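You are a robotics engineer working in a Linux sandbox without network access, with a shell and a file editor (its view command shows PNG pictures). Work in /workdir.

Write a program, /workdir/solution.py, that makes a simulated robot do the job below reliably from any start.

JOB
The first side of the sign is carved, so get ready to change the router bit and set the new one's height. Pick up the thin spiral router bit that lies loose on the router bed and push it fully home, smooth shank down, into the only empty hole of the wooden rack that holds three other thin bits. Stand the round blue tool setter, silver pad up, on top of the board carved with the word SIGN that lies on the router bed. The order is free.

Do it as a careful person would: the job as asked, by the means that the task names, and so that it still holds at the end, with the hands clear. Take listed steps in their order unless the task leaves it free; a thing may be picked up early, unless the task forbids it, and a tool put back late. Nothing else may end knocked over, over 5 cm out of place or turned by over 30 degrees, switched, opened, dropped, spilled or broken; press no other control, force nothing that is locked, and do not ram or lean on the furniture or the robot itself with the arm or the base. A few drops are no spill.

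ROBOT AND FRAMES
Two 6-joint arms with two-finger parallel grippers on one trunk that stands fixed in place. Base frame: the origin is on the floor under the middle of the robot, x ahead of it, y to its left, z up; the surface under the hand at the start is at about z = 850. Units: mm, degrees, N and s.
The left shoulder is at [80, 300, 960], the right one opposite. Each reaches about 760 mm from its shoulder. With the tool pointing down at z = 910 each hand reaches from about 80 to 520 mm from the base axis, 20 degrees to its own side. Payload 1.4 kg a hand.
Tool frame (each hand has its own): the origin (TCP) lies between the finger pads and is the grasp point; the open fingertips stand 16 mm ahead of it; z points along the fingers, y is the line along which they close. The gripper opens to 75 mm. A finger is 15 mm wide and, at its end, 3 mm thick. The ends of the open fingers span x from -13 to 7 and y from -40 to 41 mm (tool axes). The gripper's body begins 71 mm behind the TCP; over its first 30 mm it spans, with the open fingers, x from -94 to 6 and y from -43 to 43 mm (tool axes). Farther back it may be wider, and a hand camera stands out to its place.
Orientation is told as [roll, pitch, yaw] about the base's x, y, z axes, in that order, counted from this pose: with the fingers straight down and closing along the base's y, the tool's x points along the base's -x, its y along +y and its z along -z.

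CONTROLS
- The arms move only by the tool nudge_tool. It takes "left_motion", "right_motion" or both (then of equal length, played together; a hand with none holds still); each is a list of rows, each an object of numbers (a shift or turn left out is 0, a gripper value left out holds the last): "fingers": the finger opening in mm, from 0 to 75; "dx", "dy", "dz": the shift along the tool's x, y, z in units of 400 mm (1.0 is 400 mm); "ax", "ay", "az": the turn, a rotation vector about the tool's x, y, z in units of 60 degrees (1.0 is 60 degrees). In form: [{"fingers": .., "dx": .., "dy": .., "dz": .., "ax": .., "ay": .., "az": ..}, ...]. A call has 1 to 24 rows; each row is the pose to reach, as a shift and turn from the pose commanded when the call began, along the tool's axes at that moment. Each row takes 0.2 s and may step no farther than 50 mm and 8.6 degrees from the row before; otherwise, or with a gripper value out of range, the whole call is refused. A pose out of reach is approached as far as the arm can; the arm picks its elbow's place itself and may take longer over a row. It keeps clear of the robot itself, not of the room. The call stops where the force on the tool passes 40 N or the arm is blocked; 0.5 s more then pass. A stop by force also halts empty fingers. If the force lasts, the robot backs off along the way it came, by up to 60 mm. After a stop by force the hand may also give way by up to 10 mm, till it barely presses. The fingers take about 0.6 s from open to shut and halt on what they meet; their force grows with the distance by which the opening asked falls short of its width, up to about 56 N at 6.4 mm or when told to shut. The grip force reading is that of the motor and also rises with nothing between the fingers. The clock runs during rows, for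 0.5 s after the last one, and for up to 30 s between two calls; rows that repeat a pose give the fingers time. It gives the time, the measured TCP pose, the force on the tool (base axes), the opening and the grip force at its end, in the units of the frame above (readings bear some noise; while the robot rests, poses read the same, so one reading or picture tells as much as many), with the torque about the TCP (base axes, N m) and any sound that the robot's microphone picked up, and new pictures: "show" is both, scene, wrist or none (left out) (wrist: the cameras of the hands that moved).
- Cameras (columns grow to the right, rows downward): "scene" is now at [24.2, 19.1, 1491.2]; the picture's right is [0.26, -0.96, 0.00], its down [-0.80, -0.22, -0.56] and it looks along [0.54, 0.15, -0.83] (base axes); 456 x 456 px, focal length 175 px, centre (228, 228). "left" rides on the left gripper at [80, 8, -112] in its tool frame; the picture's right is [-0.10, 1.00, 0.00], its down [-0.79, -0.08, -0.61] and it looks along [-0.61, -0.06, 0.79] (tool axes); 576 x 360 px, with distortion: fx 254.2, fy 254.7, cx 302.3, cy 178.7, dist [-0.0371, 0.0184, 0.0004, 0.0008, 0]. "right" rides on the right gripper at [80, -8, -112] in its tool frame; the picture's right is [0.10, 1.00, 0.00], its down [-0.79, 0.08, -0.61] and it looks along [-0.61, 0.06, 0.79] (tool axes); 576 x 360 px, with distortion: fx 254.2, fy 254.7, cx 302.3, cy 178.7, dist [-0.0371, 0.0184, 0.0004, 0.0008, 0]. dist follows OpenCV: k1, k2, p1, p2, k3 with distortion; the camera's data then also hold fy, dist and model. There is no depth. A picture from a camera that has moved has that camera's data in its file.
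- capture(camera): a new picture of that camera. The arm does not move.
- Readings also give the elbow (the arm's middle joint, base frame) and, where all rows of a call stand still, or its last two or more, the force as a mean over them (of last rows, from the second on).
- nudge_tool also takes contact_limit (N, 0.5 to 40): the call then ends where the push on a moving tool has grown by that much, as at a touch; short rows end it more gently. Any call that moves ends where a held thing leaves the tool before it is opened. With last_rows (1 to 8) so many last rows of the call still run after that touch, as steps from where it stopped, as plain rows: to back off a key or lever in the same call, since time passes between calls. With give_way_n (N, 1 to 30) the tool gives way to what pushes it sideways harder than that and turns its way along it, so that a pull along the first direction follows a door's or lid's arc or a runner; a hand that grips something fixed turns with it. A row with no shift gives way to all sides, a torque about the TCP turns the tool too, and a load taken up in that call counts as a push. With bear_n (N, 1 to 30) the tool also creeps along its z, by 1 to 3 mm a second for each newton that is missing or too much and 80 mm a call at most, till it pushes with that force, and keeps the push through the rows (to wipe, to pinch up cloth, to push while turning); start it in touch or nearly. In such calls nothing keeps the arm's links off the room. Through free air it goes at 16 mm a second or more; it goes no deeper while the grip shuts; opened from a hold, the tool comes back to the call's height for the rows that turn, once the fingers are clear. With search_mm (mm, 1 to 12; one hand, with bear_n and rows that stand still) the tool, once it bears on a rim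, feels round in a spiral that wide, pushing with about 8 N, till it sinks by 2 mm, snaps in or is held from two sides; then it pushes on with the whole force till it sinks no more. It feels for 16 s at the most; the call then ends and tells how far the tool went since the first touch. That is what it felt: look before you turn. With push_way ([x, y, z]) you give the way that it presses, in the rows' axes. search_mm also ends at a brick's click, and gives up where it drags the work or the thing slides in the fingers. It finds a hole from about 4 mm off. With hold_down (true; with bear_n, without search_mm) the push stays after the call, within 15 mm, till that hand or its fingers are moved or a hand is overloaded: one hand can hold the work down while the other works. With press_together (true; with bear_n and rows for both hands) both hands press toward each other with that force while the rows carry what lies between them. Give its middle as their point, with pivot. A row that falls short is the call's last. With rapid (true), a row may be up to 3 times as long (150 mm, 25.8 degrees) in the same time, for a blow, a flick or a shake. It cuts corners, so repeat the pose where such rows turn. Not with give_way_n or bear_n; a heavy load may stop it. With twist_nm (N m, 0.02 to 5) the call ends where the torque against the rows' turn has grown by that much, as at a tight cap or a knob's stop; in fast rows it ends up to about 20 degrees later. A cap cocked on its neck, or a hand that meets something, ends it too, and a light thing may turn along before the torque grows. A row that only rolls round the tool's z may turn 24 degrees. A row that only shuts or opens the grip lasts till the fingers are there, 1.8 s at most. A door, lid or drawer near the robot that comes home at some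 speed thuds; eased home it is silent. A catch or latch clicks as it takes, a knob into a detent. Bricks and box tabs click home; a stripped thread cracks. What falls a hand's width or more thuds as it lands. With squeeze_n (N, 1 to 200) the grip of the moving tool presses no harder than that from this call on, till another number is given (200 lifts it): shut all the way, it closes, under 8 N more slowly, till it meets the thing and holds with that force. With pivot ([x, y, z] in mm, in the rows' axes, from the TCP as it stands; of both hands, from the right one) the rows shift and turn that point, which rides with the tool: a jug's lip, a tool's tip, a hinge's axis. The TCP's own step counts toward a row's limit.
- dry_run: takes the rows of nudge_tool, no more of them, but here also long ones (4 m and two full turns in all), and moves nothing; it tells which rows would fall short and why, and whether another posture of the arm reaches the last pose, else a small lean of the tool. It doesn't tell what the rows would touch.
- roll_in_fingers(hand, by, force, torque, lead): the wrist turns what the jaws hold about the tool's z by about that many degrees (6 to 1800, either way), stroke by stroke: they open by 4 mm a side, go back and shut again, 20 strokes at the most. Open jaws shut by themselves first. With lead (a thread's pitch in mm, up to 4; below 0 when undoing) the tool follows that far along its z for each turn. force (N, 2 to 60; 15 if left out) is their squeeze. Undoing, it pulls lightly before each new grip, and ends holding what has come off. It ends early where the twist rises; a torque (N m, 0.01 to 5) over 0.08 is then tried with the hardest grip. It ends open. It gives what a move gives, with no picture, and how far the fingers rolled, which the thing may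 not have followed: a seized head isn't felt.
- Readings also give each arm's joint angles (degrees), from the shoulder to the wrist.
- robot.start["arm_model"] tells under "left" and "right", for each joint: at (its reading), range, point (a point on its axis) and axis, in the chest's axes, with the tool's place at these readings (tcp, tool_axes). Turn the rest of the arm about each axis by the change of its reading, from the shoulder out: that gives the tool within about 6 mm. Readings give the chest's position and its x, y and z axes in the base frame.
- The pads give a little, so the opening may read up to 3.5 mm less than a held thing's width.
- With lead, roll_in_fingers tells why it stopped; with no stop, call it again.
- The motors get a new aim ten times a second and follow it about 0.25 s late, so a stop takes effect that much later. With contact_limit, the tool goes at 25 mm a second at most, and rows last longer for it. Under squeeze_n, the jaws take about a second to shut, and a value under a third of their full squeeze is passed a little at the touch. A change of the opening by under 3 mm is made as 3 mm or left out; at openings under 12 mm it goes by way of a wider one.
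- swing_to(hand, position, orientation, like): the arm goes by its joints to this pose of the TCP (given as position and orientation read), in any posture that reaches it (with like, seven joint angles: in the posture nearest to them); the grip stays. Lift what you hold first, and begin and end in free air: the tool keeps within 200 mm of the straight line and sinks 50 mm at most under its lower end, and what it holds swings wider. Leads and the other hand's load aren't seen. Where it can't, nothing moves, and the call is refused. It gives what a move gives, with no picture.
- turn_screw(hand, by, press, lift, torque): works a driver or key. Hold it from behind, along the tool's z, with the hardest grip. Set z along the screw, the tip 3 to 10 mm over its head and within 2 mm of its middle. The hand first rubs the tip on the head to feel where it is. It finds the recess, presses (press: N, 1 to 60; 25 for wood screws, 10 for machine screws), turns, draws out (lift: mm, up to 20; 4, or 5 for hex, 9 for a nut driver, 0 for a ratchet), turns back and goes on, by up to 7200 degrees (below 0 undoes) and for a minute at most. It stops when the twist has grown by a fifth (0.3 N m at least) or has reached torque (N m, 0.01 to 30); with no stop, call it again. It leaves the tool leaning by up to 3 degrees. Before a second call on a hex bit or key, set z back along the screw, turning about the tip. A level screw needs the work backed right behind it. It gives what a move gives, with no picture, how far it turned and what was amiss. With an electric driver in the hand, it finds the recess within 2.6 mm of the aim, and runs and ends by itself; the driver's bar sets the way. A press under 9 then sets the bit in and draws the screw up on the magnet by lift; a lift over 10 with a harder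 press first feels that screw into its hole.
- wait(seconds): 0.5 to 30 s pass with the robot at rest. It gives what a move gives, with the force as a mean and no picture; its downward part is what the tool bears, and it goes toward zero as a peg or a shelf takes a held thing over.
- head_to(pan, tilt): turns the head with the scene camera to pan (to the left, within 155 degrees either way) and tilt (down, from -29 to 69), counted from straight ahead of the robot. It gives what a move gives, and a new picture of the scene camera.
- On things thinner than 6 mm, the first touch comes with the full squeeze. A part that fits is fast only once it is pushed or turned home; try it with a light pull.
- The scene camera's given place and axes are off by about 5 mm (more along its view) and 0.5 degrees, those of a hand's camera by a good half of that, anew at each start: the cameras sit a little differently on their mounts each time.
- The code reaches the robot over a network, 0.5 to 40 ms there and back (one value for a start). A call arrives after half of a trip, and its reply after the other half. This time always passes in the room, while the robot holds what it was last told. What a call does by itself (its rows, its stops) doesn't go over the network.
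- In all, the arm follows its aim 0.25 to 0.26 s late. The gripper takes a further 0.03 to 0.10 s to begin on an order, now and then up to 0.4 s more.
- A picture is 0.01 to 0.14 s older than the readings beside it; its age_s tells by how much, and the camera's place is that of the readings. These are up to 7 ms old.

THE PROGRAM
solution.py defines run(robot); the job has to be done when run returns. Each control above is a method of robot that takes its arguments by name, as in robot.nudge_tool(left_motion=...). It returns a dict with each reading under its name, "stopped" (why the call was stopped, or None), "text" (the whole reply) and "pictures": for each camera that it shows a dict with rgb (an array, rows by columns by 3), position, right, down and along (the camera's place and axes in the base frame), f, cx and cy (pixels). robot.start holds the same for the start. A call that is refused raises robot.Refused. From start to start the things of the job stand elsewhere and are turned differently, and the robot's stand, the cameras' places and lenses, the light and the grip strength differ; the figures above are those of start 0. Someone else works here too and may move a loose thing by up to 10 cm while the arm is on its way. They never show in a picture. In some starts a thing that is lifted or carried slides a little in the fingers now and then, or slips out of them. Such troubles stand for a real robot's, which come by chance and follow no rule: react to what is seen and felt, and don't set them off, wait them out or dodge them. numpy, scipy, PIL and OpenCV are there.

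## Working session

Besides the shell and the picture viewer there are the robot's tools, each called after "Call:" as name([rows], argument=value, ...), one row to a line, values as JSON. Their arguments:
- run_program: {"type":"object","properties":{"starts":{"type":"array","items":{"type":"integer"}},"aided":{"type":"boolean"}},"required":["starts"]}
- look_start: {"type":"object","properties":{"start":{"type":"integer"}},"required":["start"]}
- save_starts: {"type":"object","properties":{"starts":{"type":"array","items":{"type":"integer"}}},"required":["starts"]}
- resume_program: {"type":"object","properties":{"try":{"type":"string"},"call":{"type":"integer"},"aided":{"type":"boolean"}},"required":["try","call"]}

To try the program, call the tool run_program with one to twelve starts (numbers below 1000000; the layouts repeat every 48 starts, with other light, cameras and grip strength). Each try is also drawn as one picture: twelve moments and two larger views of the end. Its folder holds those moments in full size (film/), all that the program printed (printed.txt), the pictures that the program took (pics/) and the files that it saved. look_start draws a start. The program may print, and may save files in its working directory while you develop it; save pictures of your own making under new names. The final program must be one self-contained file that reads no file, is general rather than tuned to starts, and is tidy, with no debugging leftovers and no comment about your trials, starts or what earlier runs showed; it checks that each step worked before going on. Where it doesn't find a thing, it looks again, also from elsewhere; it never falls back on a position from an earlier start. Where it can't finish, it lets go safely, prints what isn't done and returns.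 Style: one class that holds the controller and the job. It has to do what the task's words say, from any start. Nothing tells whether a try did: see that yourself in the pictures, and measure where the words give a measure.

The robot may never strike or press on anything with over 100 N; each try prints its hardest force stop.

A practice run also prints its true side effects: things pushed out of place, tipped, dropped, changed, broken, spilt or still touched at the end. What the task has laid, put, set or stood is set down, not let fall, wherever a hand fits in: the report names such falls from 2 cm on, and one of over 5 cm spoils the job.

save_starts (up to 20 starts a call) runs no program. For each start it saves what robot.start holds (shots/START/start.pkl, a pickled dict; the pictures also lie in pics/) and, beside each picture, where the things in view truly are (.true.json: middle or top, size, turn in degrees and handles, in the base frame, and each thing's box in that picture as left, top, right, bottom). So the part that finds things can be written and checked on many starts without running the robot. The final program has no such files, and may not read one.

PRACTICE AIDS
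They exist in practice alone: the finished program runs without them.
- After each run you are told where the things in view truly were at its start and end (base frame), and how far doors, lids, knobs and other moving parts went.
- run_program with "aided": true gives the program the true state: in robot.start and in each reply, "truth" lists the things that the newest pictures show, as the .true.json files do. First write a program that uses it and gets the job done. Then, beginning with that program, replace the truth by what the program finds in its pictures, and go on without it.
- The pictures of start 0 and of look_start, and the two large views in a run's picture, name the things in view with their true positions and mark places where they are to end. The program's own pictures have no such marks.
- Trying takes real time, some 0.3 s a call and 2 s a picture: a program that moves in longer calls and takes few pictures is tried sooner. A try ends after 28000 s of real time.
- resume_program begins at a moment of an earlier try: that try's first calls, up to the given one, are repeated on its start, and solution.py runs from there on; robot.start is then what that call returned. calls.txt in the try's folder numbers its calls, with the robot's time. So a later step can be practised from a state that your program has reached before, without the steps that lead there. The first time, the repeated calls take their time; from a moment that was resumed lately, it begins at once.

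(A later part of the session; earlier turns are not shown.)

```bash
cd /workdir && cat src/b_vision.py
```

```text
def find_wedge(view, guess, top, left, right):
    """How well a finger's dark wedge matches near this pixel, and the pixel of its tip.

    top is half the width of the tip, and left and right are the slopes of its sides."""
    v, u = np.mgrid[-8:(27 if left == right else 13), -20:21]
    wedge = ndtr((top + left * v + u) / 0.9) * ndtr((top + right * v - u) / 0.9) * ndtr(v / 0.9)
    u0, v0 = np.round(guess).astype(int) - [20 + 16, 8 + 16]
    light = view["rgb"][v0:v0 + len(v) + 32, u0:u0 + 73, 0]
    match = cv2.matchTemplate(np.ascontiguousarray(light), -wedge.astype(np.float32), cv2.TM_CCOEFF_NORMED)
    _, score, _, at = cv2.minMaxLoc(cv2.resize(match, None, fx=5, fy=5, interpolation=cv2.INTER_CUBIC))
    return score, (np.array(at) - 2) / 5 + [u0 + 20, v0 + 8]


def range_fingertips(view, tips):
    """How well the open fingers' tips are seen near these places, and how far their middle is from the camera."""
    left, right = project(view, tips)
    scores, pixels = zip(find_wedge(view, left, 2.2, 0.78, 0.22), find_wedge(view, right, 2.2, 0.22, 0.78))
    sights = rays(view, pixels)
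    depths = np.linalg.lstsq((sights * [[-1], [1]]).T, tips[1] - tips[0], rcond=None)[0]
    return min(scores), np.linalg.norm(depths @ sights) / 2


def hand_mask(shape, tip, slope, opening):
    """The part of a hand camera's picture that the gripper covers; slope is that of the line along which it closes."""
    w = opening
    finger = np.array([[0.88 * w - 4, -3], [0.93 * w + 6, -3], [1.05 * w + 15, 24], [1.6 * w + 74, 96], [1.8 * w + 86, 122],
                       [1.8 * w + 86, 260], [0.8 * w - 4, 260]])
    body = np.array([[-125, 116], [125, 116], [190, 160], [190, 260], [-190, 260], [-190, 160]], float)
    mask = np.zeros(shape, np.uint8)
    for part, rise in ((finger, 0.9 * w * slope), (finger * [-1, 1], -0.9 * w * slope), (body, 0)):
        cv2.fillPoly(mask, [np.round(part + tip + [0, rise]).astype(np.int32)], 1)
    return mask > 0


def find_front_edge(view, z, centre, half):
    """Where the bed's light top meets its darker front face: a point of that edge and the heading across it."""
    layers = np.dstack([np.log(view["rgb"][..., 0] + view["rgb"][..., 1] + 10), view["wood"] & ~view["hidden"]])
    step = max(1.0, half / 80)
    best = (0.15, None)
    for yaw in np.arange(-15, 15.1, 1.0):
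        top, grid = plan(view, layers, z, centre, half, step, yaw)
        good = cv2.erode((top[..., 1] > 0.99).astype(np.uint8), np.ones((1, 7)))[:, 2:-2]
        rise = np.clip(top[:, 4:, 0] - top[:, :-4, 0], -0.2, 1.0) * good
        score = blur(rise.sum(0)[None] / np.maximum(good.sum(0), 0.4 * len(top)), 1.0)[0]
        i = int(np.argmax(score))
        if score[i] > best[0]:
            best = (score[i], (grid[len(grid) // 2, i + 2], float(yaw)))
    return best[1]


def blueness(view):
    soft = blur(view["rgb"], 0.8)
    return (soft[..., 2] - soft[..., 0]) / (soft[..., 2] + soft[..., 0] + 10)


def find_blue_spots(view, centre, half):
    """Places on the bed with something bluish of about the setter's size and wood round it, the bluest first."""
    top, grid = plan(view, np.dstack([blueness(view), view["wood"]]), BED + 12, centre, half, 4.0)
    radius = 4.0 * np.hypot(*np.mgrid[-14:15, -14:15])
    mean = lambda part: cv2.filter2D(top, -1, part / part.sum())
    inside, round_it = mean(radius < 22), mean((radius > 42) & (radius < 56))
    score = (inside[..., 0] + 0.25) * np.clip(2 * round_it[..., 1] - 0.6, 0, 1) * (inside[..., 1] < 0.3)
    peaks = (score == cv2.dilate(score, np.ones((15, 15)))) & (score > 0.03)
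    return list(grid[peaks][np.argsort(-score[peaks])] - 12 * UP)


def fit_setter(view, foot):
    """Fits the setter's outline to where the wood's colour ends: its foot, and the share of the outline that fits."""
    shape = np.array([level(a) * radius + UP * z for a in range(0, 360, 6) for radius, z in SETTER_RINGS])
    layers = np.dstack([blur(view["rgb"][..., 0] - view["rgb"][..., 2], 0.7), view["hidden"]]).astype(np.float32)
    for span in (14, 7, 4, 3):
        rim = shape[cv2.convexHull(project(view, foot + shape).astype(np.float32), returnPoints=False)[:, 0]]
        uv = project(view, foot + rim)
        along = np.roll(uv, -1, 0) - np.roll(uv, 1, 0)
        out = along[:, ::-1] * [1, -1] / np.linalg.norm(along, axis=1)[:, None]
        steps = np.arange(-span - 1, span + 1.1, 0.25)
        cuts = cv2.remap(layers, (uv[:, None] + out[:, None] * steps[:, None]).astype(np.float32), None, cv2.INTER_LINEAR)
        rise = (cuts[:, 8:, 0] - cuts[:, :-8, 0]) * (cuts[:, 8:, 1] == 0)
        clear = rise.max(1) > max(5.0, 0.4 * np.median(rise.max(1)))
        if clear.sum() < 20:
            return foot, 0.0
        edge = uv + out * steps[4 + rise.argmax(1), None]
        misfit = lambda p: np.r_[((project(view, p + rim) - edge) * out).sum(1)[clear], 0.1 * (p[2] - BED)]
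        foot = least_squares(misfit, foot, loss="cauchy", f_scale=span / 4).x
    return foot, float((np.abs(misfit(foot)[:-1]) < 1.2).sum() / len(rim))


def find_setter(view):
    """The middle of the foot of a blue disc of the setter's shape with its grey pad up, or None."""
    blue = blueness(view)
    bluish = cv2.morphologyEx(((blue > -0.03) & ~view["hidden"]).astype(np.uint8), cv2.MORPH_CLOSE, np.ones((5, 5)))
    count, labels, stats, _ = cv2.connectedComponentsWithStats(cv2.morphologyEx(bluish, cv2.MORPH_OPEN, np.ones((3, 3))))
    best = (0.55, None)
    for i in range(1, count):
        middle = stats[i, :2] + stats[i, 2:4] / 2
        guess = on_level(view, middle, BED + 9) - 9 * UP
        size = stats[i, 2:4].max() / (2 * SETTER_RINGS[0, 0] * view["K"][0, 0] / np.linalg.norm(guess - view["t"]))
        if stats[i, 4] < 100 or not 0.55 < size < 1.8:
            continue
        tint = np.percentile(blue[labels == i], 80)
        foot, fit = fit_setter(view, guess) if tint > 0.06 else (None, 0.0)
        if fit > best[0] and abs(foot[2] - BED) < 45:
            pad = project(view, foot + SETTER_RINGS[-1, 1] * UP + [8 * level(a) for a in range(0, 360, 30)])
            if np.median(cv2.remap(blue, pad[None].astype(np.float32), None, cv2.INTER_LINEAR)) < tint - 0.05:
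                best = (fit, foot)
    return best[1]


def steel(view, size):
    """Like darkness, but also high where a thin thing glints."""
    chroma = blur(view["rgb"][..., 0] - view["rgb"][..., 2], 0.6)
    shape = cv2.getStructuringElement(cv2.MORPH_ELLIPSE, (size, size))
    ground = blur(cv2.morphologyEx(blur(chroma, 1.0), cv2.MORPH_CLOSE, shape), 1.0)
    return np.maximum(darkness(view, size), 0.9 - chroma / np.maximum(ground, 10))


def find_bits(view, z):
    """Thin steel rods of the bit's size that lie alone on the level z, the clearest first: (one end, other end)."""
    mark = blur(steel(view, 15), 0.7)
    count, labels, stats, _ = cv2.connectedComponentsWithStats(((mark > 0.2) & ~view["hidden"]).astype(np.uint8))
    found = []
    for i in range(1, count):
        if not 20 <= stats[i, 4] <= 1200:
            continue
        blob = (labels == i).astype(np.uint8)
        strength = np.percentile(mark[blob > 0], 85)
        pixels = np.argwhere((blob > 0) & (mark > 0.5 * strength))[:, ::-1]
        rim = cv2.dilate(blob, np.ones((11, 11))) > cv2.dilate(blob, np.ones((7, 7)))
        bed = rim & view["wood"] & ~view["hidden"]
        if len(pixels) < 15 or blob[[1, -2]].any() or blob[:, [1, -2]].any() or bed.sum() < 0.7 * rim.sum():
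            continue
        if abs(view["hue"][bed].mean() - np.median(view["hue"][view["wood"]])) > 0.032:
            continue
        middle = pixels.mean(0)
        axes = np.linalg.svd(pixels - middle, full_matrices=False)[2]
        along, width = (pixels - middle) @ axes[0], 3.5 * ((pixels - middle) @ axes[1]).std()
        sight = unit(rays(view, middle))
        expected = 2 * BIT_RADIUS * view["K"][0, 0] * max(-sight[2], 0.05) / (view["t"][2] - z)
        trim = 0.5 * expected * np.hypot(*sight[:2]) * abs(axes[0, 1]) - 0.3
        ends = on_level(view, middle + np.outer([along.min() + trim, along.max() - trim], axes[0]), z + BIT_RADIUS)
        length = np.linalg.norm(ends[1] - ends[0])
        clear = strength * np.exp(-((length - BIT_LENGTH) * -sight[2] / 11) ** 2)
        if clear > 0.25 and 24 < length < 58 and width < 1.25 * expected + 2.2 and expected > 1.8 and sight[2] < -0.2:
            found.append((clear, ends))
    return [ends for _, ends in sorted(found, key=lambda f: -f[0])]


def flutes_first(view, ends, length=BIT_LENGTH):
    """Above zero if the bit between these ends ripples at the flutes' pitch toward the first, else below zero."""
    a, b = project(view, ends)
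    along, ripple = np.arange(0, 14.1, 0.25), []
    across = np.arange(-5, 5.1, 0.5)[:, None, None] * unit(b - a)[::-1] * [1, -1]
    trend = np.vander(along, 3)
    waves = np.hanning(len(along) + 16)[8:-8, None] * np.exp(2j * np.pi * along[:, None] / FLUTE_PITCHES)
    for start in (1.5, length - 15.5):
        uv = project(view, ends[0] + np.outer(start + along, ends[1] - ends[0]) / length) + across
        strip = cv2.remap(view["rgb"], uv.astype(np.float32), None, cv2.INTER_CUBIC)
        matt = strip[..., 0] - np.maximum(strip[..., 2] - np.median(strip[[0, -1], :, 2]), 0)
        ripple.append(np.linalg.norm((matt - matt @ trend @ np.linalg.pinv(trend)) @ waves))
    return float(np.log(ripple[0] / ripple[1]))


def trace_rod(view, a, b, spread, slant):
    """Finds a dark rod that lies about on the line from pixel a to pixel b: the pixels of its two ends, or None."""
    layers = blur(view["rgb"] @ np.float32([[1, 1], [1, 0], [0, -1]]), 0.7)
    way, steps = unit(b - a), np.arange(0, np.linalg.norm(b - a), 0.5)
    side = np.array([-way[1], way[0]])
    best = (2.0, None)
    for offset, slope in product(np.arange(-spread, spread + 0.1), np.arange(-slant, slant + 0.01, 0.03)):
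        line = a + np.outer(steps, way) + np.outer(offset + slope * (steps - steps.mean()), side)
        cuts = (line + np.array([-6, 0, 6])[:, None, None] * side).astype(np.float32)
        left, rod, right = cv2.remap(layers, cuts, None, cv2.INTER_LINEAR)
        ridge = ([1.0, 0.9] - 2 * rod / np.maximum(left + right, [40, 20])).max(1)
        total = np.cumsum(np.minimum(ridge, 0.35) + 0.1 * ridge - 0.25)
        gain = total - np.minimum.accumulate(total)
        end = int(np.argmax(gain))
        if gain[end] > best[0]:
            best = (gain[end], line[[np.argmin(total[:end + 1]), end]])
    return best[1]


def fit_end(view, end, toward, radius):
    """The pixel of the middle of a steel rod's end, to a part of a pixel, from where its outline about ends."""
    back = unit(toward - end)
    guess = end + radius * back
    uv = np.round(guess) + np.mgrid[-12:13, -12:13].reshape(2, -1).T
    uv = uv[segment_distance(uv, guess - back, guess + 5 * back) < radius + 3.5]
    pixels = view["rgb"][uv[:, 1].astype(int), uv[:, 0].astype(int)]
    chroma = (pixels[:, 0] - pixels[:, 2]) / np.percentile(pixels[:, 0] - pixels[:, 2], 80)
    ramp = (uv - guess) / 10

    def misfit(x):
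        away = segment_distance(uv, guess + x[:2], guess + x[:2] + 20 * back + x[2] * back[::-1] * [1, -1])
        rod = ndtr((radius - away) / abs(x[3])) - ndtr((-radius - away) / abs(x[3]))
        return np.r_[explain([np.ones(len(uv)), ramp[:, 0], ramp[:, 1], rod], chroma)[0], [0.02, 0.02, 0.05, 0.2] * (x - [0, 0, 0, 1])]

    return guess + least_squares(lambda y: misfit(y - 100), [100, 100, 100, 101.0], diff_step=2e-4, max_nfev=30).x[:2] - 100


def gauge_bit(view, ends, touch):
    """The ends of the bit that lies about here, with the fingertips on the bed astride it, or None.

    The camera looks along the bit at a low angle, so the bit's length tells how the camera is truly pitched."""
    ends = np.column_stack([ends[:, :2], [touch[2]] * 2])
    a, b = project(view, ends)
    pixels = trace_rod(view, a - 12 * unit(b - a), b + 12 * unit(b - a), 12, 0.27)
    if pixels is None or not 0.65 < np.linalg.norm(pixels[1] - pixels[0]) / (np.linalg.norm(b - a) + 5) < 1.35:
        return None
    radii = BIT_RADIUS * view["K"][0, 0] / ((ends - view["t"]) @ view["R"][:, 2])
    pixels = [fit_end(view, pixels[0], pixels[1], radii[0]), fit_end(view, pixels[1], pixels[0], radii[1])]
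    side, best = unit(np.cross(touch - view["t"], UP)), (np.inf, None)
    for pitch in np.arange(-10, 10.01, 0.1):
        tipped = turn(side * pitch)
        found = on_level(dict(view, R=tipped @ view["R"], t=touch + tipped @ (view["t"] - touch)), pixels, touch[2] + BIT_RADIUS)
        miss = np.hypot((np.linalg.norm(found[1] - found[0]) - BIT_LENGTH) / 2, pitch / 5)
        if miss < best[0]:
            best = (miss, touch + (found - touch) @ tipped)
    return best[1] if best[0] < 3 else None
```

```bash
cd /workdir && cat src/c_arm.py src/z_dev.py src/only_bit.py
```

```text
def tool_axes(heading, lean, roll=0.0):
    """The tool leaning toward a heading, with its camera behind and below (roll 0) or on top (roll 180)."""
    return Rotation.from_euler("ZYZ", [heading, -lean, roll], degrees=True).as_matrix() @ TOOL_DOWN


def level(heading):
    return np.array([np.cos(np.radians(heading)), np.sin(np.radians(heading)), 0.0])


def heading_of(v):
    return float(np.degrees(np.arctan2(v[1], v[0])))


def arm_model(start, hand):
    m, chest = start["arm_model"][hand], np.array(start["chest position"], float)
    pick = lambda key: np.array(m[key], float)[JOINTS]
    return dict(at=pick("at"), low=pick("range")[:, 0] + JOINT_MARGIN, high=pick("range")[:, 1] - JOINT_MARGIN.clip(0, 5),
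                point=pick("point") + chest, axis=np.array([unit(a) for a in pick("axis")]), tcp=np.array(m["tcp"]) + chest,
                R=Rotation.from_matrix(np.array(m["tool_axes"]).T).as_matrix())


def forward(arm, q):
    """Place and axes of the tool at these joint angles, and its Jacobian."""
    R, t, points, axes = np.eye(3), np.zeros(3), [], []
    for point, axis, r in zip(arm["point"], arm["axis"], turn(arm["axis"] * (q - arm["at"])[:, None])):
        points.append(R @ point + t)
        axes.append(R @ axis)
        t, R = t + R @ (point - r @ point), R @ r
    p = R @ arm["tcp"] + t
    return p, R @ arm["R"], np.vstack([np.cross(axes, p - np.array(points)).T, 200 * np.array(axes).T])


def inverse(arm, p, R, q=None):
    """Joint angles that bring the tool to this pose, or None."""
    q = np.array(arm["at"] if q is None else q, float)
    for _ in range(40):
        at, axes, J = forward(arm, q)
        error = np.r_[p - at, 200 * np.radians(turn_of(R @ axes.T))]
        if np.linalg.norm(error) < 0.2:
            return q
        step = np.degrees(np.linalg.solve(J.T @ J + 100 * np.eye(6), J.T @ error))
        q = np.clip(q + step * min(1, 25 / np.abs(step).max()), arm["low"], arm["high"])
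    return None


import pickle, builtins
_f=open('log.txt','w'); _n=[0]
np.set_printoptions(precision=1,suppress=True,linewidth=220,legacy='1.25')
def _r(a):
    if isinstance(a,float): return round(float(a),3)
    if isinstance(a,(list,tuple)): return [_r(x) for x in a]
    if isinstance(a,np.ndarray): return np.round(a,2 if np.abs(a).max(initial=0)<30 else 1).tolist()
    return a
def log(*a):
    _f.write(' '.join(str(_r(x)) for x in a)+'\n'); _f.flush()
_T={}
def _truth(o):
    for t in o.get('truth') or []: _T[t['name']]=t
def rep(c,tag,h='right'):
    o=c.now; _truth(o); s=''
    for n in (('spiral router bit','bit rack') if h=='right' else ('tool setter','carved sign')):
        t=_T.get(n)
        if t: s+=f" {n.split()[-1]}({','.join(str(int(x)) for x in t['centre'])} yaw{t['yaw']:.0f} tilt{t['tilt']} foot{t['foot_top_z'][0]:.0f})"
    log(f" [{o['time']:.0f}s]",tag,'ft',c.point(h),o[h+'_orientation'],'w',o[h+'_grip_width'],s)
def keep(c,cam,view):
    _n[0]+=1; _truth(c.now)
    v={k:(x.astype(np.uint8) if k=='rgb' else x) for k,x in view.items() if k not in('hue','wood','hidden')}
    pickle.dump(dict(view=v,cam=cam,truth=dict(_T),now={k:x for k,x in c.now.items() if k not in('pictures','truth','arm_model')}),open(f'v{_n[0]:03}.pkl','wb'))
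    log(f'  <v{_n[0]:03} {cam}>')
Job.stand_setter=lambda self,attempt:None
```

```bash
cd /workdir && sed -n 1,330p src/d_job.py
```

```text
class Job:
    """The controller and the job. A step that doesn't work out raises RuntimeError, and the job is taken up anew."""

    def __init__(self, robot):
        self.robot, self.now = robot, robot.start
        self.arms = {hand: arm_model(robot.start, hand) for hand in PARKING}
        self.holding, self.jerk = dict.fromkeys(PARKING), 0.0
        self.tip_pixels, self.tip_ranges = {hand: [] for hand in PARKING}, {hand: [] for hand in PARKING}
        self.edge = self.sign = self.setter_place = self.setter_lean = None
        self.rack = self.slot = self.bit_place = None

    # Moving

    def pose(self, hand):
        R = Rotation.from_euler("xyz", self.now[hand + "_orientation"], degrees=True).as_matrix() @ TOOL_DOWN
        return np.array(self.now[hand + "_position"], float), R

    def point(self, hand, about=FINGERTIP):
        p, R = self.pose(hand)
        return p + R @ about

    def width(self, hand):
        return self.now[hand + "_grip_width"]

    def holds(self, hand):
        """Whether the opening is that of the thing which the hand has taken."""
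        low, high = {"setter": (40.0, 60.0), "bit": (0.6, 4.5), None: (1.0, 0.0)}[self.holding[hand]]
        return low < self.width(hand) < high

    def follow(self, hand, poses, fingers=None, **options):
        """Takes the tool through poses that lie a row apart."""
        p0, R0 = self.pose(hand)
        for first in range(0, len(poses), 24):
            rows = []
            for p, R in poses[first:first + 24]:
                values = np.r_[R0.T @ (p - p0) / 400, turn_of(R0.T @ R) / 60]
                rows.append(dict(zip(("dx", "dy", "dz", "ax", "ay", "az"), map(float, values))))
                if fingers is not None:
                    rows[-1]["fingers"] = float(fingers)
            self.now = self.robot.nudge_tool(**{hand + "_motion": rows}, **options)
            if self.now["stopped"]:
                raise RuntimeError("the %s arm stopped: %s" % (hand, self.now["stopped"]))
            if self.holding[hand] and not self.holds(hand):
                raise RuntimeError("the %s is not in the fingers" % self.holding[hand])
            p0, R0 = p, R

    def shift(self, hand, by, rotate=(0, 0, 0), about=FINGERTIP, pace=20.0):
        """Moves a point of the tool in a straight line and turns the tool about it."""
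        p, R = self.pose(hand)
        by, rotate = np.array(by, float), np.array(rotate, float)
        count = int(max(1, np.ceil(np.linalg.norm(by) / pace), np.ceil(np.linalg.norm(rotate) / min(6, pace))))
        poses = []
        for part in np.arange(1, count + 1) / count:
            axes = turn(rotate * part) @ R
            poses.append((p + R @ about + by * part - axes @ about, axes))
        self.follow(hand, poses)

    def steer(self, hand, place, R, about=FINGERTIP, pace=20.0):
        self.shift(hand, place - self.point(hand, about), turn_of(R @ self.pose(hand)[1].T), about, pace)

    def reach(self, hand, place, R):
        """Joint angles that bring the fingertip to this place, or None."""
        return inverse(self.arms[hand], place - R @ FINGERTIP, R)

    def spare(self, hand, place, R):
        """How far the joints are from their ends with the fingertip at this place."""
        arm, joints = self.arms[hand], self.reach(hand, place, R)
        return -np.inf if joints is None else min((joints - arm["low"]).min(), (arm["high"] - joints).min())

    def above(self, hand, place, R, height):
        """The place at this height from which the fingertip comes down: straight over it, else as steeply as it can."""
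        rise, inward = max(0.0, height - place[2]), -level(self.facing(hand, place))
        places = [place + rise * (UP + slope * inward) for slope in (0.0, 0.25, 0.5, 1.0)]
        return next((over for over in places if self.reach(hand, over, R) is not None), places[-1])

    def rise(self, hand, height=CLEAR_HEIGHT):
        here, R = self.point(hand), self.pose(hand)[1]
        if here[2] < height - 12:
            self.shift(hand, self.above(hand, here, R, height + 6) - here)

    def travel(self, hand, place, R, height=CLEAR_HEIGHT):
        """Rises to this height, goes by the joints without dipping under it, and comes down to the place."""
        self.rise(hand, height)
        arm, goal = self.arms[hand], self.reach(hand, self.above(hand, place, R, height), R)
        if goal is None:
            raise RuntimeError("a place is out of the %s hand's reach" % hand)
        joints = np.array(self.now[hand + "_joint angles"], float)[JOINTS]
        (p0, R0), (model_p, model_R) = self.pose(hand), forward(arm, joints)[:2]
        floor, way = min(height, self.point(hand)[2]), []
        for part in np.linspace(0, 1, 121):
            p, axes = forward(arm, joints + (goal - joints) * part)[:2]
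            p, axes = p + (p0 - model_p) * (1 - part), turn(turn_of(R0 @ model_R.T) * (1 - part)) @ axes
            way.append((p + UP * max(0.0, floor - (p + axes @ FINGERTIP)[2]), axes))
        poses, last = [], way[0]
        for here, ahead in zip(way[1:], way[2:] + [None]):
            if ahead is None or np.linalg.norm(ahead[0] - last[0]) > 30 or np.linalg.norm(turn_of(ahead[1] @ last[1].T)) > 7.5:
                poses.append(here)
                last = here
        self.follow(hand, poses)
        self.steer(hand, place, R)

    def press(self, hand, way, limit, line, about=FINGERTIP, step=3.0, lag=9.0, least=0.0):
        """Moves along a line in small steps until the soft arm falls behind by lag, as it does at a touch.

        The joints' friction lets the arm through in jerks, so it may fall behind by two of those without a touch, and
        by more before it gets going. Over the first part of the way (least) it pushes on against three times the lag."""
        start, trail = self.point(hand, about), [0.0]
        while True:
            off = line - self.point(hand, about)
            self.shift(hand, way * step + np.clip(0.5 * (off - way * (off @ way)), -step, step), pace=step)
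            trail.append((self.point(hand, about) - start) @ way)
            if trail[-1] > limit:
                raise RuntimeError("the %s hand met nothing where it felt for it" % hand)
            self.jerk = np.diff(trail).max()
            window = round(max(3 * lag * (trail[-1] < least), 21 * (trail[-1] < 3), 2.2 * self.jerk, lag) / step)
            if len(trail) > window and trail[-1] - trail[-1 - window] < 0.25 * lag:
                log("   press", step, np.round(np.diff(trail), 1))
                return self.point(hand, about)

    def grip(self, hand, opening, thing=None, **options):
        """Sets the fingers; with a thing named, they have to hold it from now on."""
        self.holding[hand] = thing
        self.follow(hand, [self.pose(hand)] * 5, fingers=opening, **options)

    def facing(self, hand, place):
        return heading_of(place - self.arms[hand]["point"][1])

    def least_lean(self, hand, place, heading, low=0):
        """The smallest lean of the tool with which the fingertip gets to this place."""
        for lean in range(low, 48, 2):
            if self.reach(hand, place, tool_axes(heading, lean)) is not None:
                return lean
        raise RuntimeError("a place is out of the %s hand's reach" % hand)

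    def park(self, hand):
        place, heading = PARKING[hand]
        if np.linalg.norm(self.point(hand) - place) > 40:
            self.travel(hand, np.array(place), tool_axes(heading, 0))

    # Looking

    def look(self, hand):
        """A view from the hand, its camera placed so that the fingertips show where the readings put them."""
        view = make_view(self.robot.capture(camera=hand)["pictures"][hand])
        fingertip, pixels, ranges = self.point(hand), self.tip_pixels[hand], self.tip_ranges[hand]
        if self.width(hand) < 0.6:
            score, pixel = find_wedge(view, project(view, fingertip), 3.0, 0.29, 0.29)
            pixels += [pixel] * bool(score > 0.92)
        elif self.width(hand) > 70:
            score, distance = range_fingertips(view, fingertip + np.outer([-1, 1], self.pose(hand)[1][:, 1]) * (self.width(hand) + 3) / 2)
            ranges += [distance] * bool(score > 0.88)
            log("range", score, distance)
        sight = rays(view, sorted(pixels, key=lambda pixel: pixel[1])[len(pixels) // 2]) if pixels else fingertip - view["t"]
        view["t"] = fingertip - unit(sight) * (np.median(ranges) if ranges else np.linalg.norm(fingertip - view["t"]))
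        view["fingertip"] = project(view, fingertip)
        view["hidden"] = hand_mask(view["hue"].shape, view["fingertip"], 0.1 if hand == "right" else -0.1, self.width(hand))
        keep(self, hand, view)
        return view

    def look_at(self, hand, place, gap, aside=0.0, height=CLEAR_HEIGHT):
        """A view with the fingers pointing at the place from this far, as steeply as the arm can."""
        heading = self.facing(hand, place) + aside
        for lean in range(0, 60, 3):
            R = tool_axes(heading, lean)
            if self.reach(hand, place - gap * R[:, 2], R) is not None:
                self.travel(hand, place - gap * R[:, 2], R, height)
                return self.look(hand)
        raise RuntimeError("a place is out of the %s hand's sight" % hand)

    def on_bed(self, place, margin=0.0):
        return (place - self.edge[0]) @ level(self.edge[1]) > margin

    def overview(self, attempt=0):
        """With both hands out of the way: a view of the whole bed from the head, in which its front edge shows."""
        for hand in PARKING:
            self.park(hand)
        for pan in np.roll([10, 30, -15], -attempt):
            self.now = self.robot.head_to(pan=float(pan), tilt=52.0)
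            view = make_view(self.now["pictures"]["scene"])
            keep(self, "scene", view)
            self.edge = find_front_edge(view, BED, np.array([400.0, -100.0]), 220) or self.edge
            if self.edge:
                return view
        raise RuntimeError("the bed's front edge is not to be seen")

    def boards(self, view, size, tint, hand):
        """The boards of this kind on the bed and within the hand's reach, in a view of the whole bed."""
        found = find_boards(view, size, tint, self.arms[hand]["point"][1], 700)
        return [board for board in found if self.on_bed(board[1])]

    # The tool setter

    def see_sign(self):
        """Takes the sign's pose from a view of the left hand; gives that view and the turn that levels it."""
        for _ in range(3):
            expected = self.sign["middle"]
            view = self.look_at("left", expected - 35 * level(self.facing("left", expected)), 135, height=BED + 55)
            signs = [as_board(middle, yaw + quarter) for _, middle, yaw in find_boards(view, SIGN, 1, expected, 140, seen=0.35)[:1] for quarter in (0, 90)]
            for _ in range(2):
                signs = list(filter(None, (fit_board(view, SIGN, sign["middle"], sign["axes"]) for sign in signs)))
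            sign = max(signs, key=lambda sign: sign["tint"], default=None)
            log("sign seen", sign and (sign["middle"], sign["tint"], np.degrees(sign["axes"][:2, 2])), "from", expected)
            if sign is None or sign["tint"] < 0.02:
                break
            self.sign = dict(sign, middle=self.point("left") + levelling(sign) @ (sign["middle"] - self.point("left")))
            if np.linalg.norm(self.sign["middle"] - expected) < 45:
                return view, sign
        raise RuntimeError("the hand doesn't see the sign")

    def setter_is_on_sign(self):
        """Whether the setter is seen in the sign's middle, where the letters bear it level."""
        view, sign = self.see_sign()
        foot = find_setter(view)
        if foot is None:
            return False
        eye, off = (view["t"] - sign["middle"]) @ sign["axes"], (foot - sign["middle"]) @ sign["axes"]
        off = eye + (off - eye) * eye[2] / (eye[2] - off[2])
        log("setter off the middle", off)
        rep(self, "checked", "left")
        return bool(abs(off[0]) < 25 and abs(off[1]) < 14)

    def take_setter(self, foot):
        """Comes down round the setter until the fingers touch, centres them by sight and grips it by its rim."""
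        sure = False
        for _ in range(6):
            heading = self.facing("left", foot)
            R = tool_axes(heading, self.least_lean("left", foot, heading, self.setter_lean))
            back = level(heading) * np.interp(self.setter_lean, [0, 15, 40], [6.5, 6.0, 2.0])
            self.travel("left", foot - back + 38 * UP, R, foot[2] + 38)
            seen = find_setter(self.look("left"))
            log("over setter", seen, "from", foot)
            if seen is None:
                break
            if np.linalg.norm(seen - foot) > 12:
                foot, sure = seen, False
                continue
            touch = self.press("left", -UP, 60, (foot if sure else seen) - back)
            foot, sure = find_setter(self.look("left")), True
            log("at setter", foot, "touch", touch)
            rep(self, "touch", "left")
            if foot is None:
                break
            off = (foot - back - touch) @ turn(UP * heading)
            if abs(off[0]) < 4.5 and abs(off[1]) < 7 and off[2] > -11:
                self.setter_place = np.r_[foot[:2], touch[2]]
                self.grip("left", 0, "setter", squeeze_n=200)
                return
        raise RuntimeError("the fingers didn't get round the setter")

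    def set_setter_down(self, place):
        """Lowers the setter till it stands, the hand leaning as it did when it took it, and lets go."""
        heading, over = self.facing("left", place), place + 32 * UP
        self.travel("left", over, tool_axes(heading, self.least_lean("left", over, heading, self.setter_lean)), over[2])
        self.press("left", -UP, 70, place - 4 * level(heading))
        log("aim", place - 4 * level(heading))
        rep(self, "set down", "left")
        self.shift("left", 5 * UP)
        self.grip("left", 75)
        self.shift("left", 50 * UP, pace=10)

    def stand_setter(self, attempt):
        view = self.overview(attempt)
        signs = self.boards(view, SIGN, 1, "left")
        spots = [spot for spot in find_blue_spots(view, np.array([520.0, 180.0]), 420) if self.on_bed(spot)]
        log("signs", signs[:2], "spots", spots[:3])
        if not signs:
            raise RuntimeError("the sign is not to be seen")
        self.sign = as_board(*signs[0][1:])
        self.grip("left", 75)
        if self.setter_is_on_sign():
            return
        for spot in spots[:3]:
            view = self.look_at("left", spot, 130, [0, 15, -15][attempt % 3])
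            foot = find_setter(view)
            log("setter seen", foot, "from", spot)
            if foot is not None and self.on_bed(foot, -25):
                break
        else:
            raise RuntimeError("the setter is not to be seen")
        places = [np.r_[place[:2], BED + 45] for place in (foot, self.sign["middle"])]
        self.setter_lean = max(self.least_lean("left", p + 15 * level(self.facing("left", p)), self.facing("left", p)) for p in places)
        log("lean", self.setter_lean)
        self.take_setter(foot)
        rep(self, "gripped", "left")
        self.set_setter_down(self.sign["middle"])
        if not self.setter_is_on_sign():
            raise RuntimeError("the setter is not seen standing in the middle of the sign")

    # Finding and taking the bit

    def hole(self):
        return self.rack["middle"] + SLOTS[self.slot] * self.rack["axes"][:, 0]

    def see_rack(self, view, near):
        """Takes the pose of a rack with three bits, or four once it is known, from a view of the right hand."""
        for _, middle, yaw in find_boards(view, RACK, -1, near, 130)[:2]:
            axes = turn(UP * yaw)
            if self.rack and axes[:, 0] @ self.rack["axes"][:, 0] < 0:
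                axes = turn(UP * 180) @ axes
            rack = fit_board(view, RACK, middle, axes, SLOTS)
            log("rack", rack and [rack[k] for k in ("middle", "stems", "holes", "tint")])
            if rack is None or rack["tint"] > -0.025:
                continue
            empty = np.flatnonzero(rack["stems"] < 0.25)
            if len(empty) == 1 and rack["holes"][empty[0]] > 0.3:
                self.rack, self.slot = rack, int(empty[0])
                return True
            if len(empty) == 0 and self.rack and np.linalg.norm(rack["middle"] - near) < 50:
                self.rack = rack
                return True
        return False

    def locate_rack(self, attempt):
        """Looks for the rack where it was, then wherever the head sees such a board; gives the view that shows it."""
        self.grip("right", 75)
        for from_head in (False, True)[self.rack is None:]:
            places = [board[1] for board in self.boards(self.overview(attempt), RACK, -1, "right")[:3]] if from_head else [self.rack["middle"]]
            log("rack places", places)
            for place in places:
                view = self.look_at("right", place + 15 * level(self.facing("right", place)), 90, [0, 15, -15][attempt % 3])
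                if self.see_rack(view, place):
                    return view
        raise RuntimeError("the rack is not to be seen")

    def from_rack(self, places):
        ends = self.rack["middle"] + np.outer(SLOTS[[0, -1]], self.rack["axes"][:, 0])
        return segment_distance(np.array(places)[:, :2], *ends[:, :2])
```

```bash
cd /workdir && sed -n 330,700p src/d_job.py; cat src/x_deep.py; cat src/x_peck.py
```

```text
    def clear_spot(self, depth):
        """A place before the right arm, this far behind the bed's edge, away from the rack and the loose bit."""
        across, side = level(self.edge[1]), level(self.edge[1] + 90)
        places = [self.edge[0] + across * depth + side * (y - self.edge[0][1]) for y in (-220, -160, -280, -100, -340)]
        room = self.from_rack(places)
        if self.bit_place is not None and not self.holding["right"]:
            room = np.minimum(room, np.linalg.norm(np.array(places) - self.bit_place, axis=1))
        return places[int(np.argmax(np.minimum(room, 80)))]

    def bits_in(self, view):
        return [ends for ends in find_bits(view, BED) if self.on_bed(ends.mean(0), -20) and self.from_rack(ends).min() > 15]

    def examine_bit(self, ends):
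        """Looks closely at what seems to be the bit: its fluted end and its other end, or None."""
        evidence = 0.0
        for gap, aside in ((62, 0), (38, 20), (38, -20), (30, 0)):
            middle = ends.mean(0)
            view = self.look_at("right", middle + 22 * level(self.facing("right", middle)), gap, aside, BED + 55)
            seen = sorted(self.bits_in(view), key=lambda e: np.linalg.norm(e.mean(0) - middle))
            log("close look", [e.ravel() for e in seen])
            if not seen or np.linalg.norm(seen[0].mean(0) - middle) > 130:
                return None
            moved = np.linalg.norm(seen[0].mean(0) - middle) > 25
            ends = seen[0] if (seen[0][1] - seen[0][0]) @ (ends[1] - ends[0]) > 0 else seen[0][::-1]
            evidence = 0.0 if moved else evidence + flutes_first(view, ends)
            log("flutes", evidence)
            if abs(evidence) > 0.9:
                break
        return ends if evidence >= 0 else ends[::-1]

    def locate_bit(self, view):
        """Searches this view, then the place where the bit was last, then the bed all round: its two ends."""
        centre = self.rack["middle"] - RACK[2] * UP if self.bit_place is None else self.bit_place
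        across, side = level(self.edge[1]), level(self.edge[1] + 90)
        grid = [self.edge[0] + across * depth + side * along for depth in (60, 170, 280) for along in range(-400, 301, 140)]
        for place in [None, centre] + sorted(grid, key=lambda p: np.linalg.norm(p - centre)):
            if place is not None:
                if self.reach("right", place, tool_axes(self.facing("right", place), 44)) is None:
                    continue
                view = self.look_at("right", place, 120)
            log("search", place, [e.mean(0) for e in self.bits_in(view)])
            for rough in self.bits_in(view)[:2]:
                ends = self.examine_bit(rough)
                if ends is not None:
                    self.bit_place = ends.mean(0)
                    return ends
        raise RuntimeError("the loose bit is not to be seen")

    def can_pinch(self, place, heading, lean):
        """Whether the hand gets to the place in this attitude, with its camera clear of the rack."""
        R = tool_axes(heading, lean)
        camera = place + R @ (CAMERA_CORNER - FINGERTIP)
        return (level(heading) @ level(self.facing("right", place)) > -0.2
                and (camera[2] > BED + 60 or self.from_rack([camera])[0] > 55)
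                and all(self.reach("right", place + UP * z, R) is not None for z in (0, 30)))

    def pinch_bit(self, ends, at, heading, lean):
        """Grips the bit this far from its fluted end, touching the bed astride it; gives its ends in the tool's axes."""
        R = tool_axes(heading, lean)
        slant = abs(unit(ends[1] - ends[0]) @ R[:, 1])
        room = min(26 + 45 * slant, max(14.0, 2 * self.from_rack(ends).min() - 58))
        for _ in range(6):
            aim = ends[0] + at * unit(ends[1] - ends[0])
            self.travel("right", aim + 24 * UP, R, BED + (24 if np.linalg.norm(aim - self.point("right")) < 35 else 55))
            self.grip("right", room)
            touch = self.press("right", -UP, 50, aim)
            ends = gauge_bit(self.look("right"), ends, touch)
            rep(self, "at bit")
            if ends is None:
                break
            off = (ends[0] + at * unit(ends[1] - ends[0]) - touch) @ turn(UP * heading)
            log("pinch off", off, "length", np.linalg.norm(ends[1] - ends[0]))
            if abs(off[0]) < 2.0 and abs(off[1]) < 5:
                lying = (ends - touch) @ self.pose("right")[1]
                self.grip("right", 0, "bit", squeeze_n=200)
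                log("lying", lying)
                rep(self, "pinched")
                self.shift("right", 40 * UP, -2 * R[:, 1], pace=4)
                self.look("right")
                return FINGERTIP + lying * [1, 0, 1] / np.linalg.norm(unit(lying[1] - lying[0]) * [1, 0, 1])
        raise RuntimeError("the fingers didn't get astride the bit")

    def lay_bit(self, roll=None):
        """Lays the bit flat in a clear spot, letting it turn in the fingers as it meets the bed."""
        place = self.clear_spot(65)
        heading = self.facing("right", place)
        lean = self.least_lean("right", place + 60 * UP, heading)
        R = tool_axes(heading, PICK_LEAN) if roll is None else tool_axes(heading, lean, roll)
        way = unit(unit(R[:, 0] * [1, 1, 0]) - UP)
        self.travel("right", place - 56 * way, R)
        self.grip("right", 0, "bit", squeeze_n=EASED_GRIP)
        self.bit_place = self.press("right", way, 90, place, least=46.0)
        self.shift("right", -5 * way)
        self.grip("right", 16, squeeze_n=200)
        self.shift("right", 40 * UP, pace=8)
        rep(self, "laid")

    def take_bit(self, ends):
        """Lifts the bit by its flutes and gives its ends in the tool's axes, or else only lays it so that this can be done."""
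        if not self.tip_ranges["right"]:
            self.grip("right", 75)
            self.look("right")
            self.grip("right", 0)
        axis = heading_of(ends[1] - ends[0])
        for lean, off in product((PICK_LEAN, PICK_LEAN + 5), (0, 12, -12, 24, -24)):
            if self.can_pinch(ends[0], axis + off, lean):
                return self.pinch_bit(ends, PINCH_AT, axis + off, lean)
        grasps = sorted(product(range(0, 44, 6), range(-45, 46, 15), (0, 180)), key=lambda g: g[0] + 1.5 * abs(g[1]) + g[2] / 20)
        for lean, off, flip in grasps:
            if self.can_pinch(ends.mean(0), axis + off + flip, lean):
                self.pinch_bit(ends, BIT_LENGTH / 2, axis + off + flip, lean)
                self.lay_bit(-100.0 if flip else 0.0)
                return None
        raise RuntimeError("the bit lies where the hand can't take it")

    # Racking the bit

    def racking_axes(self, held):
        """The tool's axes that stand the held bit on its shank, with the hand off the rack and far from its joints' ends."""
        lean = np.degrees(np.arctan2(held[0, 0] - held[1, 0], held[1, 2] - held[0, 2]))
        outward, best = self.rack["axes"][:, 0] * np.sign(SLOTS[self.slot]), (-np.inf, None)
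        for heading in range(-120, 121, 3):
            R = tool_axes(heading, lean, 180)
            if self.from_rack([self.hole() - 130 * level(heading)])[0] > 60:
                spare = min(self.spare("right", self.hole() + z * UP, R) for z in (0, 70))
                best = max(best, (spare - 10 * np.sign(level(heading) @ outward), heading, R), key=lambda choice: choice[0])
        if best[1] is None:
            raise RuntimeError("the hole is out of the right hand's reach")
        log("racking", best[:2], lean)
        return best[2]

    def refit_rack(self, view):
        """Takes the rack's pose anew from a view in which the fingers hide the hole."""
        filled = [i != self.slot for i in range(len(SLOTS))]
        for off in [np.zeros(3)] + [14 * level(heading) for heading in range(0, 360, 60)]:
            rack = fit_board(view, RACK, self.rack["middle"] + off, self.rack["axes"], SLOTS, filled)
            log("refit", rack and [rack[k] for k in ("middle", "stems", "holes", "tint")], rack and np.degrees(rack["axes"][:2, 2]))
            if rack and rack["tint"] < -0.025 and rack["stems"][filled].min() > 0.25 and np.linalg.norm(rack["middle"] - self.rack["middle"]) < 26:
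                self.rack = rack
                return
        raise RuntimeError("the rack is not seen under the bit")

    def bring_bit_over_hole(self, held):
        """Carries the bit over the hole and squares it to the rack; gives the tool's axes for that."""
        for aside in (0, 40, -40, 0):
            expected, R = self.hole(), self.racking_axes(held)
            self.travel("right", expected + 70 * UP - 40 * level(heading_of(R[:, 2]) + aside), R, BED + 105)
            rep(self, "over rack")
            if self.see_rack(self.look("right"), self.rack["middle"]) and np.linalg.norm(self.hole() - expected) < 40:
                break
        else:
            raise RuntimeError("the rack is not seen under the bit")
        for height in (32, 24):
            self.steer("right", self.hole() + height * UP, R, held[1], pace=8)
            self.refit_rack(self.look("right"))
            axes = self.pose("right")[1]
            tilt = np.degrees(np.cross(axes @ unit(held[0] - held[1]), self.rack["axes"][:, 2]))
            R = turn(np.clip(tilt, -10, 10)) @ axes
            log("tilt", tilt)
            rep(self, "square")
        return R

    def approach(self, place, R, about):
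        """Brings the bit's end down to a place a little over the rack, in steps that the joints' friction lets through."""
        self.steer("right", np.r_[place[:2], max(place[2] + 8, self.point("right", about)[2])], R, about, pace=6)
        for _ in range(14):
            off = place - self.point("right", about)
            if off[2] > -1:
                break
            self.shift("right", np.r_[0.7 * off[:2], max(0.8 * off[2], -3.0)], pace=1.5)

    def peck(self, goal, about):
        """Lowers the bit's end onto the goal until it rests or has sunk past it; gives the place that it got to."""
        still, zs = 0, []
        for _ in range(36):
            before = self.point("right", about)
            off = goal - before
            self.shift("right", np.r_[np.clip(0.7 * off[:2], -0.8, 0.8) * (off[2] < -0.4), -1.2], pace=0.6)
            here = self.point("right", about)
            zs.append(round(before[2] - here[2], 1))
            still = still + 1 if before[2] - here[2] < 0.35 else 0
            if here[2] < goal[2] - 4 or 1.2 * still >= max(3.5, 1.5 * self.jerk) + 5 * (off[2] < -1.5):
                break
        log("   steps", zs)
        return here

    def off_hole(self, about):
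        """By sight: how far a point of the bit is beside the hole if it is level with the rack's top, and how far over that."""
        view = self.look("right")
        self.refit_rack(view)
        point, up = self.point("right", about), self.rack["axes"][:, 2]
        height, sight = (point - self.hole()) @ up, point - view["t"]
        return point - sight * height / (sight @ up) - self.hole(), height

    def find_hole(self, about, R):
        """Pecks where the hole most likely is, by sight and by where it was missed, until the bit sinks in."""
        beside = self.hole() + 8 * self.rack["axes"][:, 0] * np.sign(SLOTS[self.slot])
        self.steer("right", beside + 20 * UP, R, about, pace=5)
        here = self.press("right", -UP, 42, beside, about, step=1.5, lag=6.0)
        log("top", here, "seen", self.hole())
        rep(self, "top")
        grid = np.stack([*np.meshgrid(*[np.arange(-4, 4.01, 0.1)] * 2), np.zeros((81, 81))], -1)
        chance = np.exp(-0.5 * ((grid[..., :2] / [1.2, 0.6]) ** 2).sum(-1))
        grid, tops = grid @ turn(UP * heading_of(R[:, 2])).T, []
        for count in range(PECKS):
            off, height = self.off_hole(about)
            chance *= 1 - 0.7 * np.exp(-(np.linalg.norm(grid - off, axis=-1) / 0.55) ** 2)
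            tops.append(here[2])
            aim = grid.reshape(-1, 3)[np.argmax(blur(chance, 5.0))]
            log("peck", count, "off", off, "aim", aim, "z", here[2], "height", height)
            mouth = np.r_[(here - off + aim)[:2], np.median(tops[-5:])]
            self.shift("right", 22 * UP, pace=8)
            self.approach(mouth + 4 * UP, R, about)
            here = self.peck(mouth, about)
            log("   landed", here - mouth)
            rep(self, "  ")
            if here[2] < mouth[2] - 3:
                return np.r_[here[:2], mouth[2]]
        raise RuntimeError("the bit didn't find the hole")

    def push_home(self, mouth, held):
        """Pushes the bit down the hole, makes sure by sight that it is in it, and lets go."""
        depth = mouth[2] - self.press("right", -UP, 22, mouth, held[1], step=2.0, lag=16.0)[2]
        off, height = self.off_hole(held[1] + depth * unit(held[0] - held[1]))
        log("depth", depth, off, height, self.now["right_wrist_force"])
        rep(self, "home")
        if depth < 9 or height > 9 or np.linalg.norm(off) > 2.5:
            raise RuntimeError("the bit didn't go down the hole")
        self.shift("right", 12 * UP, pace=4)
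        self.grip("right", 20)
        rep(self, "released")
        self.shift("right", 45 * UP, pace=8)

    def standing_height(self, view):
        """How far the bit in the hole that was empty stands out of the rack, or None if there is none."""
        heights = np.arange(0, BIT_LENGTH + 1)
        line = project(view, self.hole() + np.outer(heights, self.rack["axes"][:, 2]))
        ends = trace_rod(view, line[0], line[-1], 3, 0.12) if self.rack["stems"][self.slot] > 0.25 else None
        return None if ends is None else heights[np.argmin(np.linalg.norm(line - ends[1], axis=1))]

    def rack_bit(self, attempt):
        view = self.locate_rack(attempt)
        if self.rack["stems"][self.slot] < 0.25:
            self.grip("right", 0)
            ends = self.locate_bit(view)
            for _ in range(3):
                held = self.take_bit(ends)
                if held is not None:
                    break
                self.grip("right", 0)
                ends = self.locate_bit(self.look_at("right", self.bit_place, 90))
            else:
                raise RuntimeError("the bit can't be laid the right way round")
            self.push_home(self.find_hole(held[1], self.bring_bit_over_hole(held)), held)
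            view = self.locate_rack(attempt)
        height = self.standing_height(view)
        log("height", height)
        rep(self, "end")
        if height is None or abs(height - BIT_OUT) > 4:
            raise RuntimeError("the bit is not seen fully home in the rack")

    # The whole job

    def let_go(self, hand):
        """Sets down what the hand still holds and lifts the hand clear."""
        if not self.holds(hand):
            if self.holding[hand] == "bit":
                self.bit_place = np.r_[self.point(hand)[:2], BED]
            self.holding[hand] = None
        elif self.holding[hand] == "setter":
            self.set_setter_down(self.setter_place)
        else:
            self.shift(hand, 30 * UP, pace=4)
            self.lay_bit()
        self.rise(hand)

    def persist(self, step, hand, attempts):
        """Tries a step until it works; gives what went wrong last if it never does."""
        trouble = None
        for attempt in range(attempts):
            try:
                self.let_go(hand)
                step(attempt)
                return None
            except (RuntimeError, self.robot.Refused) as error:
                trouble = str(error)
                log("TROUBLE", trouble)
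                rep(self, "trouble", hand)
        return trouble

    def run(self):
        trouble = self.persist(self.stand_setter, "left", 6)
        if trouble:
            print("Not done: the tool setter does not stand on the sign (%s)." % trouble)
        trouble = self.persist(self.rack_bit, "right", 6)
        if trouble:
            print("Not done: the spiral bit is not home in the rack (%s)." % trouble)
        for hand in PARKING:
            self.persist(lambda attempt: self.park(hand), hand, 3)


def run(robot):
    Job(robot).run()
_pinch=Job.pinch_bit
def _deep(self,ends,at,heading,lean):
    held=_pinch(self,ends,at,heading,lean)
    def target():
        ax=self.rack['axes']; across=ax[:,1]*np.sign(ax[0,1]); out=ax[:,0]*np.sign(SLOTS[self.slot])
        return self.hole()+4*out-25*across, across
    place,across=target(); R=tool_axes(heading_of(across),PICK_LEAN)
    self.travel('right',place+35*UP-15*across,R,BED+55)
    self.see_rack(self.look('right'),self.rack['middle']); rep(self,'d0')
    for h in (12,5):
        place,across=target()
        self.steer('right',place+h*UP,R,pace=5)
        self.refit_rack(self.look('right')); place,across=target()
        axes=self.pose('right')[1]; d=axes@unit(held[1]-held[0])
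        R=turn(np.clip(np.degrees(np.cross(d,across)),-10,10))@axes
        log('deep off',(self.point('right')-place),np.degrees(np.cross(d,across))); rep(self,'d1')
    self.steer('right',place+5*UP,R,pace=3)
    for _ in range(14):
        off=place-self.point('right')
        if off[2]>-0.8: break
        self.shift('right',np.r_[.7*off[:2],max(.8*off[2],-2)],pace=1.5)
    self.refit_rack(self.look('right')); place,across=target(); log('deep off',(self.point('right')-place)); rep(self,'d2')
    self.grip('right',12)
    self.look('right'); rep(self,'d3')
    for _ in range(10):
        off=place-4*UP-self.point('right')
        if off[2]>-0.8: break
        self.shift('right',np.r_[.5*off[:2],-1.5],pace=1.5)
    self.refit_rack(self.look('right')); place,across=target(); log('deep off',(self.point('right')-place)); rep(self,'d4')
    self.grip('right',0,'bit',squeeze_n=200)
    self.look('right'); rep(self,'d5')
    self.shift('right',40*UP,pace=4); self.look('right'); rep(self,'d6')
    return held+4*self.pose('right')[1].T@UP*[1,0,1]
Job.pinch_bit=_deep
KS=(0.0,0.0,0.0)
Job.stand_setter=lambda self,attempt:None
def _find(self,about,R):
    fw=level(heading_of(R[:,2])); sd=np.cross(UP,fw); F=np.array([fw,sd,UP])
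    beside = self.hole() + 8 * self.rack["axes"][:, 0] * np.sign(SLOTS[self.slot])
    self.steer("right", beside + 20 * UP, R, about, pace=5)
    def tilt():
        self.now=dict(self.now,truth=self.robot.capture(camera='right')['truth']); _truth(self.now); t=_T['spiral router bit']
        return t['tilt'],t['centre'][:2],self.now['right_orientation']
    log('before',tilt())
    here = self.press("right", -UP, 42, beside, about, step=1.5, lag=6.0)
    log('first',tilt())
    mouth=here.copy()
    for k in KS:
        for i in range(6):
            self.shift("right", 22 * UP, pace=8)
            self.approach(mouth + 4 * UP, R, about)
            still,tr=0,[]
            for _ in range(36):
                before=self.point("right",about); off=mouth-before
                low=off[2]>-0.6
                self.shift("right", np.r_[(-1.2*k*fw)[:2] if low else np.clip(0.7*off[:2],-.8,.8),-1.2],pace=0.8)
                here=self.point("right",about); tr.append(F@(here-mouth))
                still=still+1 if before[2]-here[2]<.35 else 0
                if 1.2*still>=max(3.5,1.5*self.jerk)+5*(off[2]<-1.5): break
            log('k',k,tilt(),' '.join('%.1f,%.1f,%.1f'%tuple(p) for p in tr[-6:]))
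    self.shift("right", 40 * UP, pace=8)
    raise SystemExit
Job.find_hole=_find
KS=(1.0,0.5,0.0)
def run(robot):
    try: Job(robot).run()
    except SystemExit: pass
```

```bash
cd /workdir && cat sv.py tv.py lg.sh ed.py && ./lg.sh 032 'd[0-6] |deep|lying|<v0' | head -60
```

```text
"""sv.py run cols scale x0,y0,x1,y1|- n n n : show kept views"""
import sys,pickle,cv2,numpy as np
d=sys.argv[1]; cols=int(sys.argv[2]); s=float(sys.argv[3]); box=sys.argv[4]; ims=[]
for n in sys.argv[5:]:
    dd=d
    if ':' in n: dd,n=n.split(':')
    im=pickle.load(open(f'runs/{dd}/v{int(n):03}.pkl','rb'))['view']['rgb'][...,::-1]
    if box!='-': x0,y0,x1,y1=map(int,box.split(',')); im=im[y0:y1,x0:x1]
    ims.append(cv2.resize(im,None,fx=s,fy=s,interpolation=cv2.INTER_CUBIC if s>1 else cv2.INTER_AREA))
H=max(i.shape[0] for i in ims)+2;W=max(i.shape[1] for i in ims)+2
M=np.zeros(((len(ims)+cols-1)//cols*H,cols*W,3),np.uint8)
for k,i in enumerate(ims): M[k//cols*H:k//cols*H+i.shape[0],k%cols*W:k%cols*W+i.shape[1]]=i
cv2.imwrite('v/a.png',(255*(M/255.)**.75).astype(np.uint8))
from core import *
import pickle,glob
np.set_printoptions(precision=1,suppress=True,linewidth=200)
def load(d,n):
    r=pickle.load(open(f'runs/{d}/v{n:03}.pkl' if n is not None else d,'rb')); w=r['view']; K=w['K']
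    v=make_view(dict(rgb=w['rgb'],f=K[0,0],fy=K[1,1],cx=K[0,2],cy=K[1,2],right=w['R'][:,0],down=w['R'][:,1],along=w['R'][:,2],position=w['t']))
    h=r['cam']; v['cam']=h; v['now']=r['now']; v['T']=r['truth']
    if h!='scene':
        v['fingertip']=w['fingertip']; v['hidden']=hand_mask(v['hue'].shape,w['fingertip'],.1 if h=='right' else -.1,r['now'][h+'_grip_width'])
        v['Rt']=Rotation.from_euler("xyz", r['now'][h + "_orientation"], degrees=True).as_matrix() @ TOOL_DOWN; v['ft']=np.array(r['now'][h+'_position'])+v['Rt']@FINGERTIP
    return v
#!/bin/bash
# lg.sh run from to : log with picture numbers folded in
python3 - "$@" <<'P'
import sys,re
t=open(f'/workdir/runs/{sys.argv[1]}/log.txt').read()
t=re.sub(r'  <v0*(\d+) \w+>\n',r'v\1 ',t).replace(', ',',').replace('.0,',',').replace('.0]',']')
t=re.sub(r' (rack|sign)\([^)]*yaw(180|-180) tilt0 foot850\)','',t).replace('tilt','t').replace('foot','f').replace('yaw','y')
L=t.split('\n'); a,b=(int(x) for x in sys.argv[2:4]) if len(sys.argv)>3 else (0,999)
if len(sys.argv)==3: L=[l for l in L if re.search(sys.argv[2],l)]
print('\n'.join(l[:200] for l in L[a:b]))
P
class F:
    def __init__(s,n): s.n='/workdir/src/'+n+'.py'; s.t=open(s.n).read()
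    def sub(s,a,b):
        assert a in s.t,a
        s.t=s.t.replace(a,b,1); s.save()
    def between(s,a,b,new):
        i=s.t.index(a); j=s.t.index(b,i); s.t=s.t[:i]+new+s.t[j:]; s.save()
    def save(s): open(s.n,'w').write(s.t)
A,B,C,D=F('a_vision'),F('b_vision'),F('c_arm'),F('d_job')Traceback (most recent call last):
  File "<stdin>", line 2, in <module>
FileNotFoundError: [Errno 2] No such file or directory: '/workdir/runs/032/log.txt'
```

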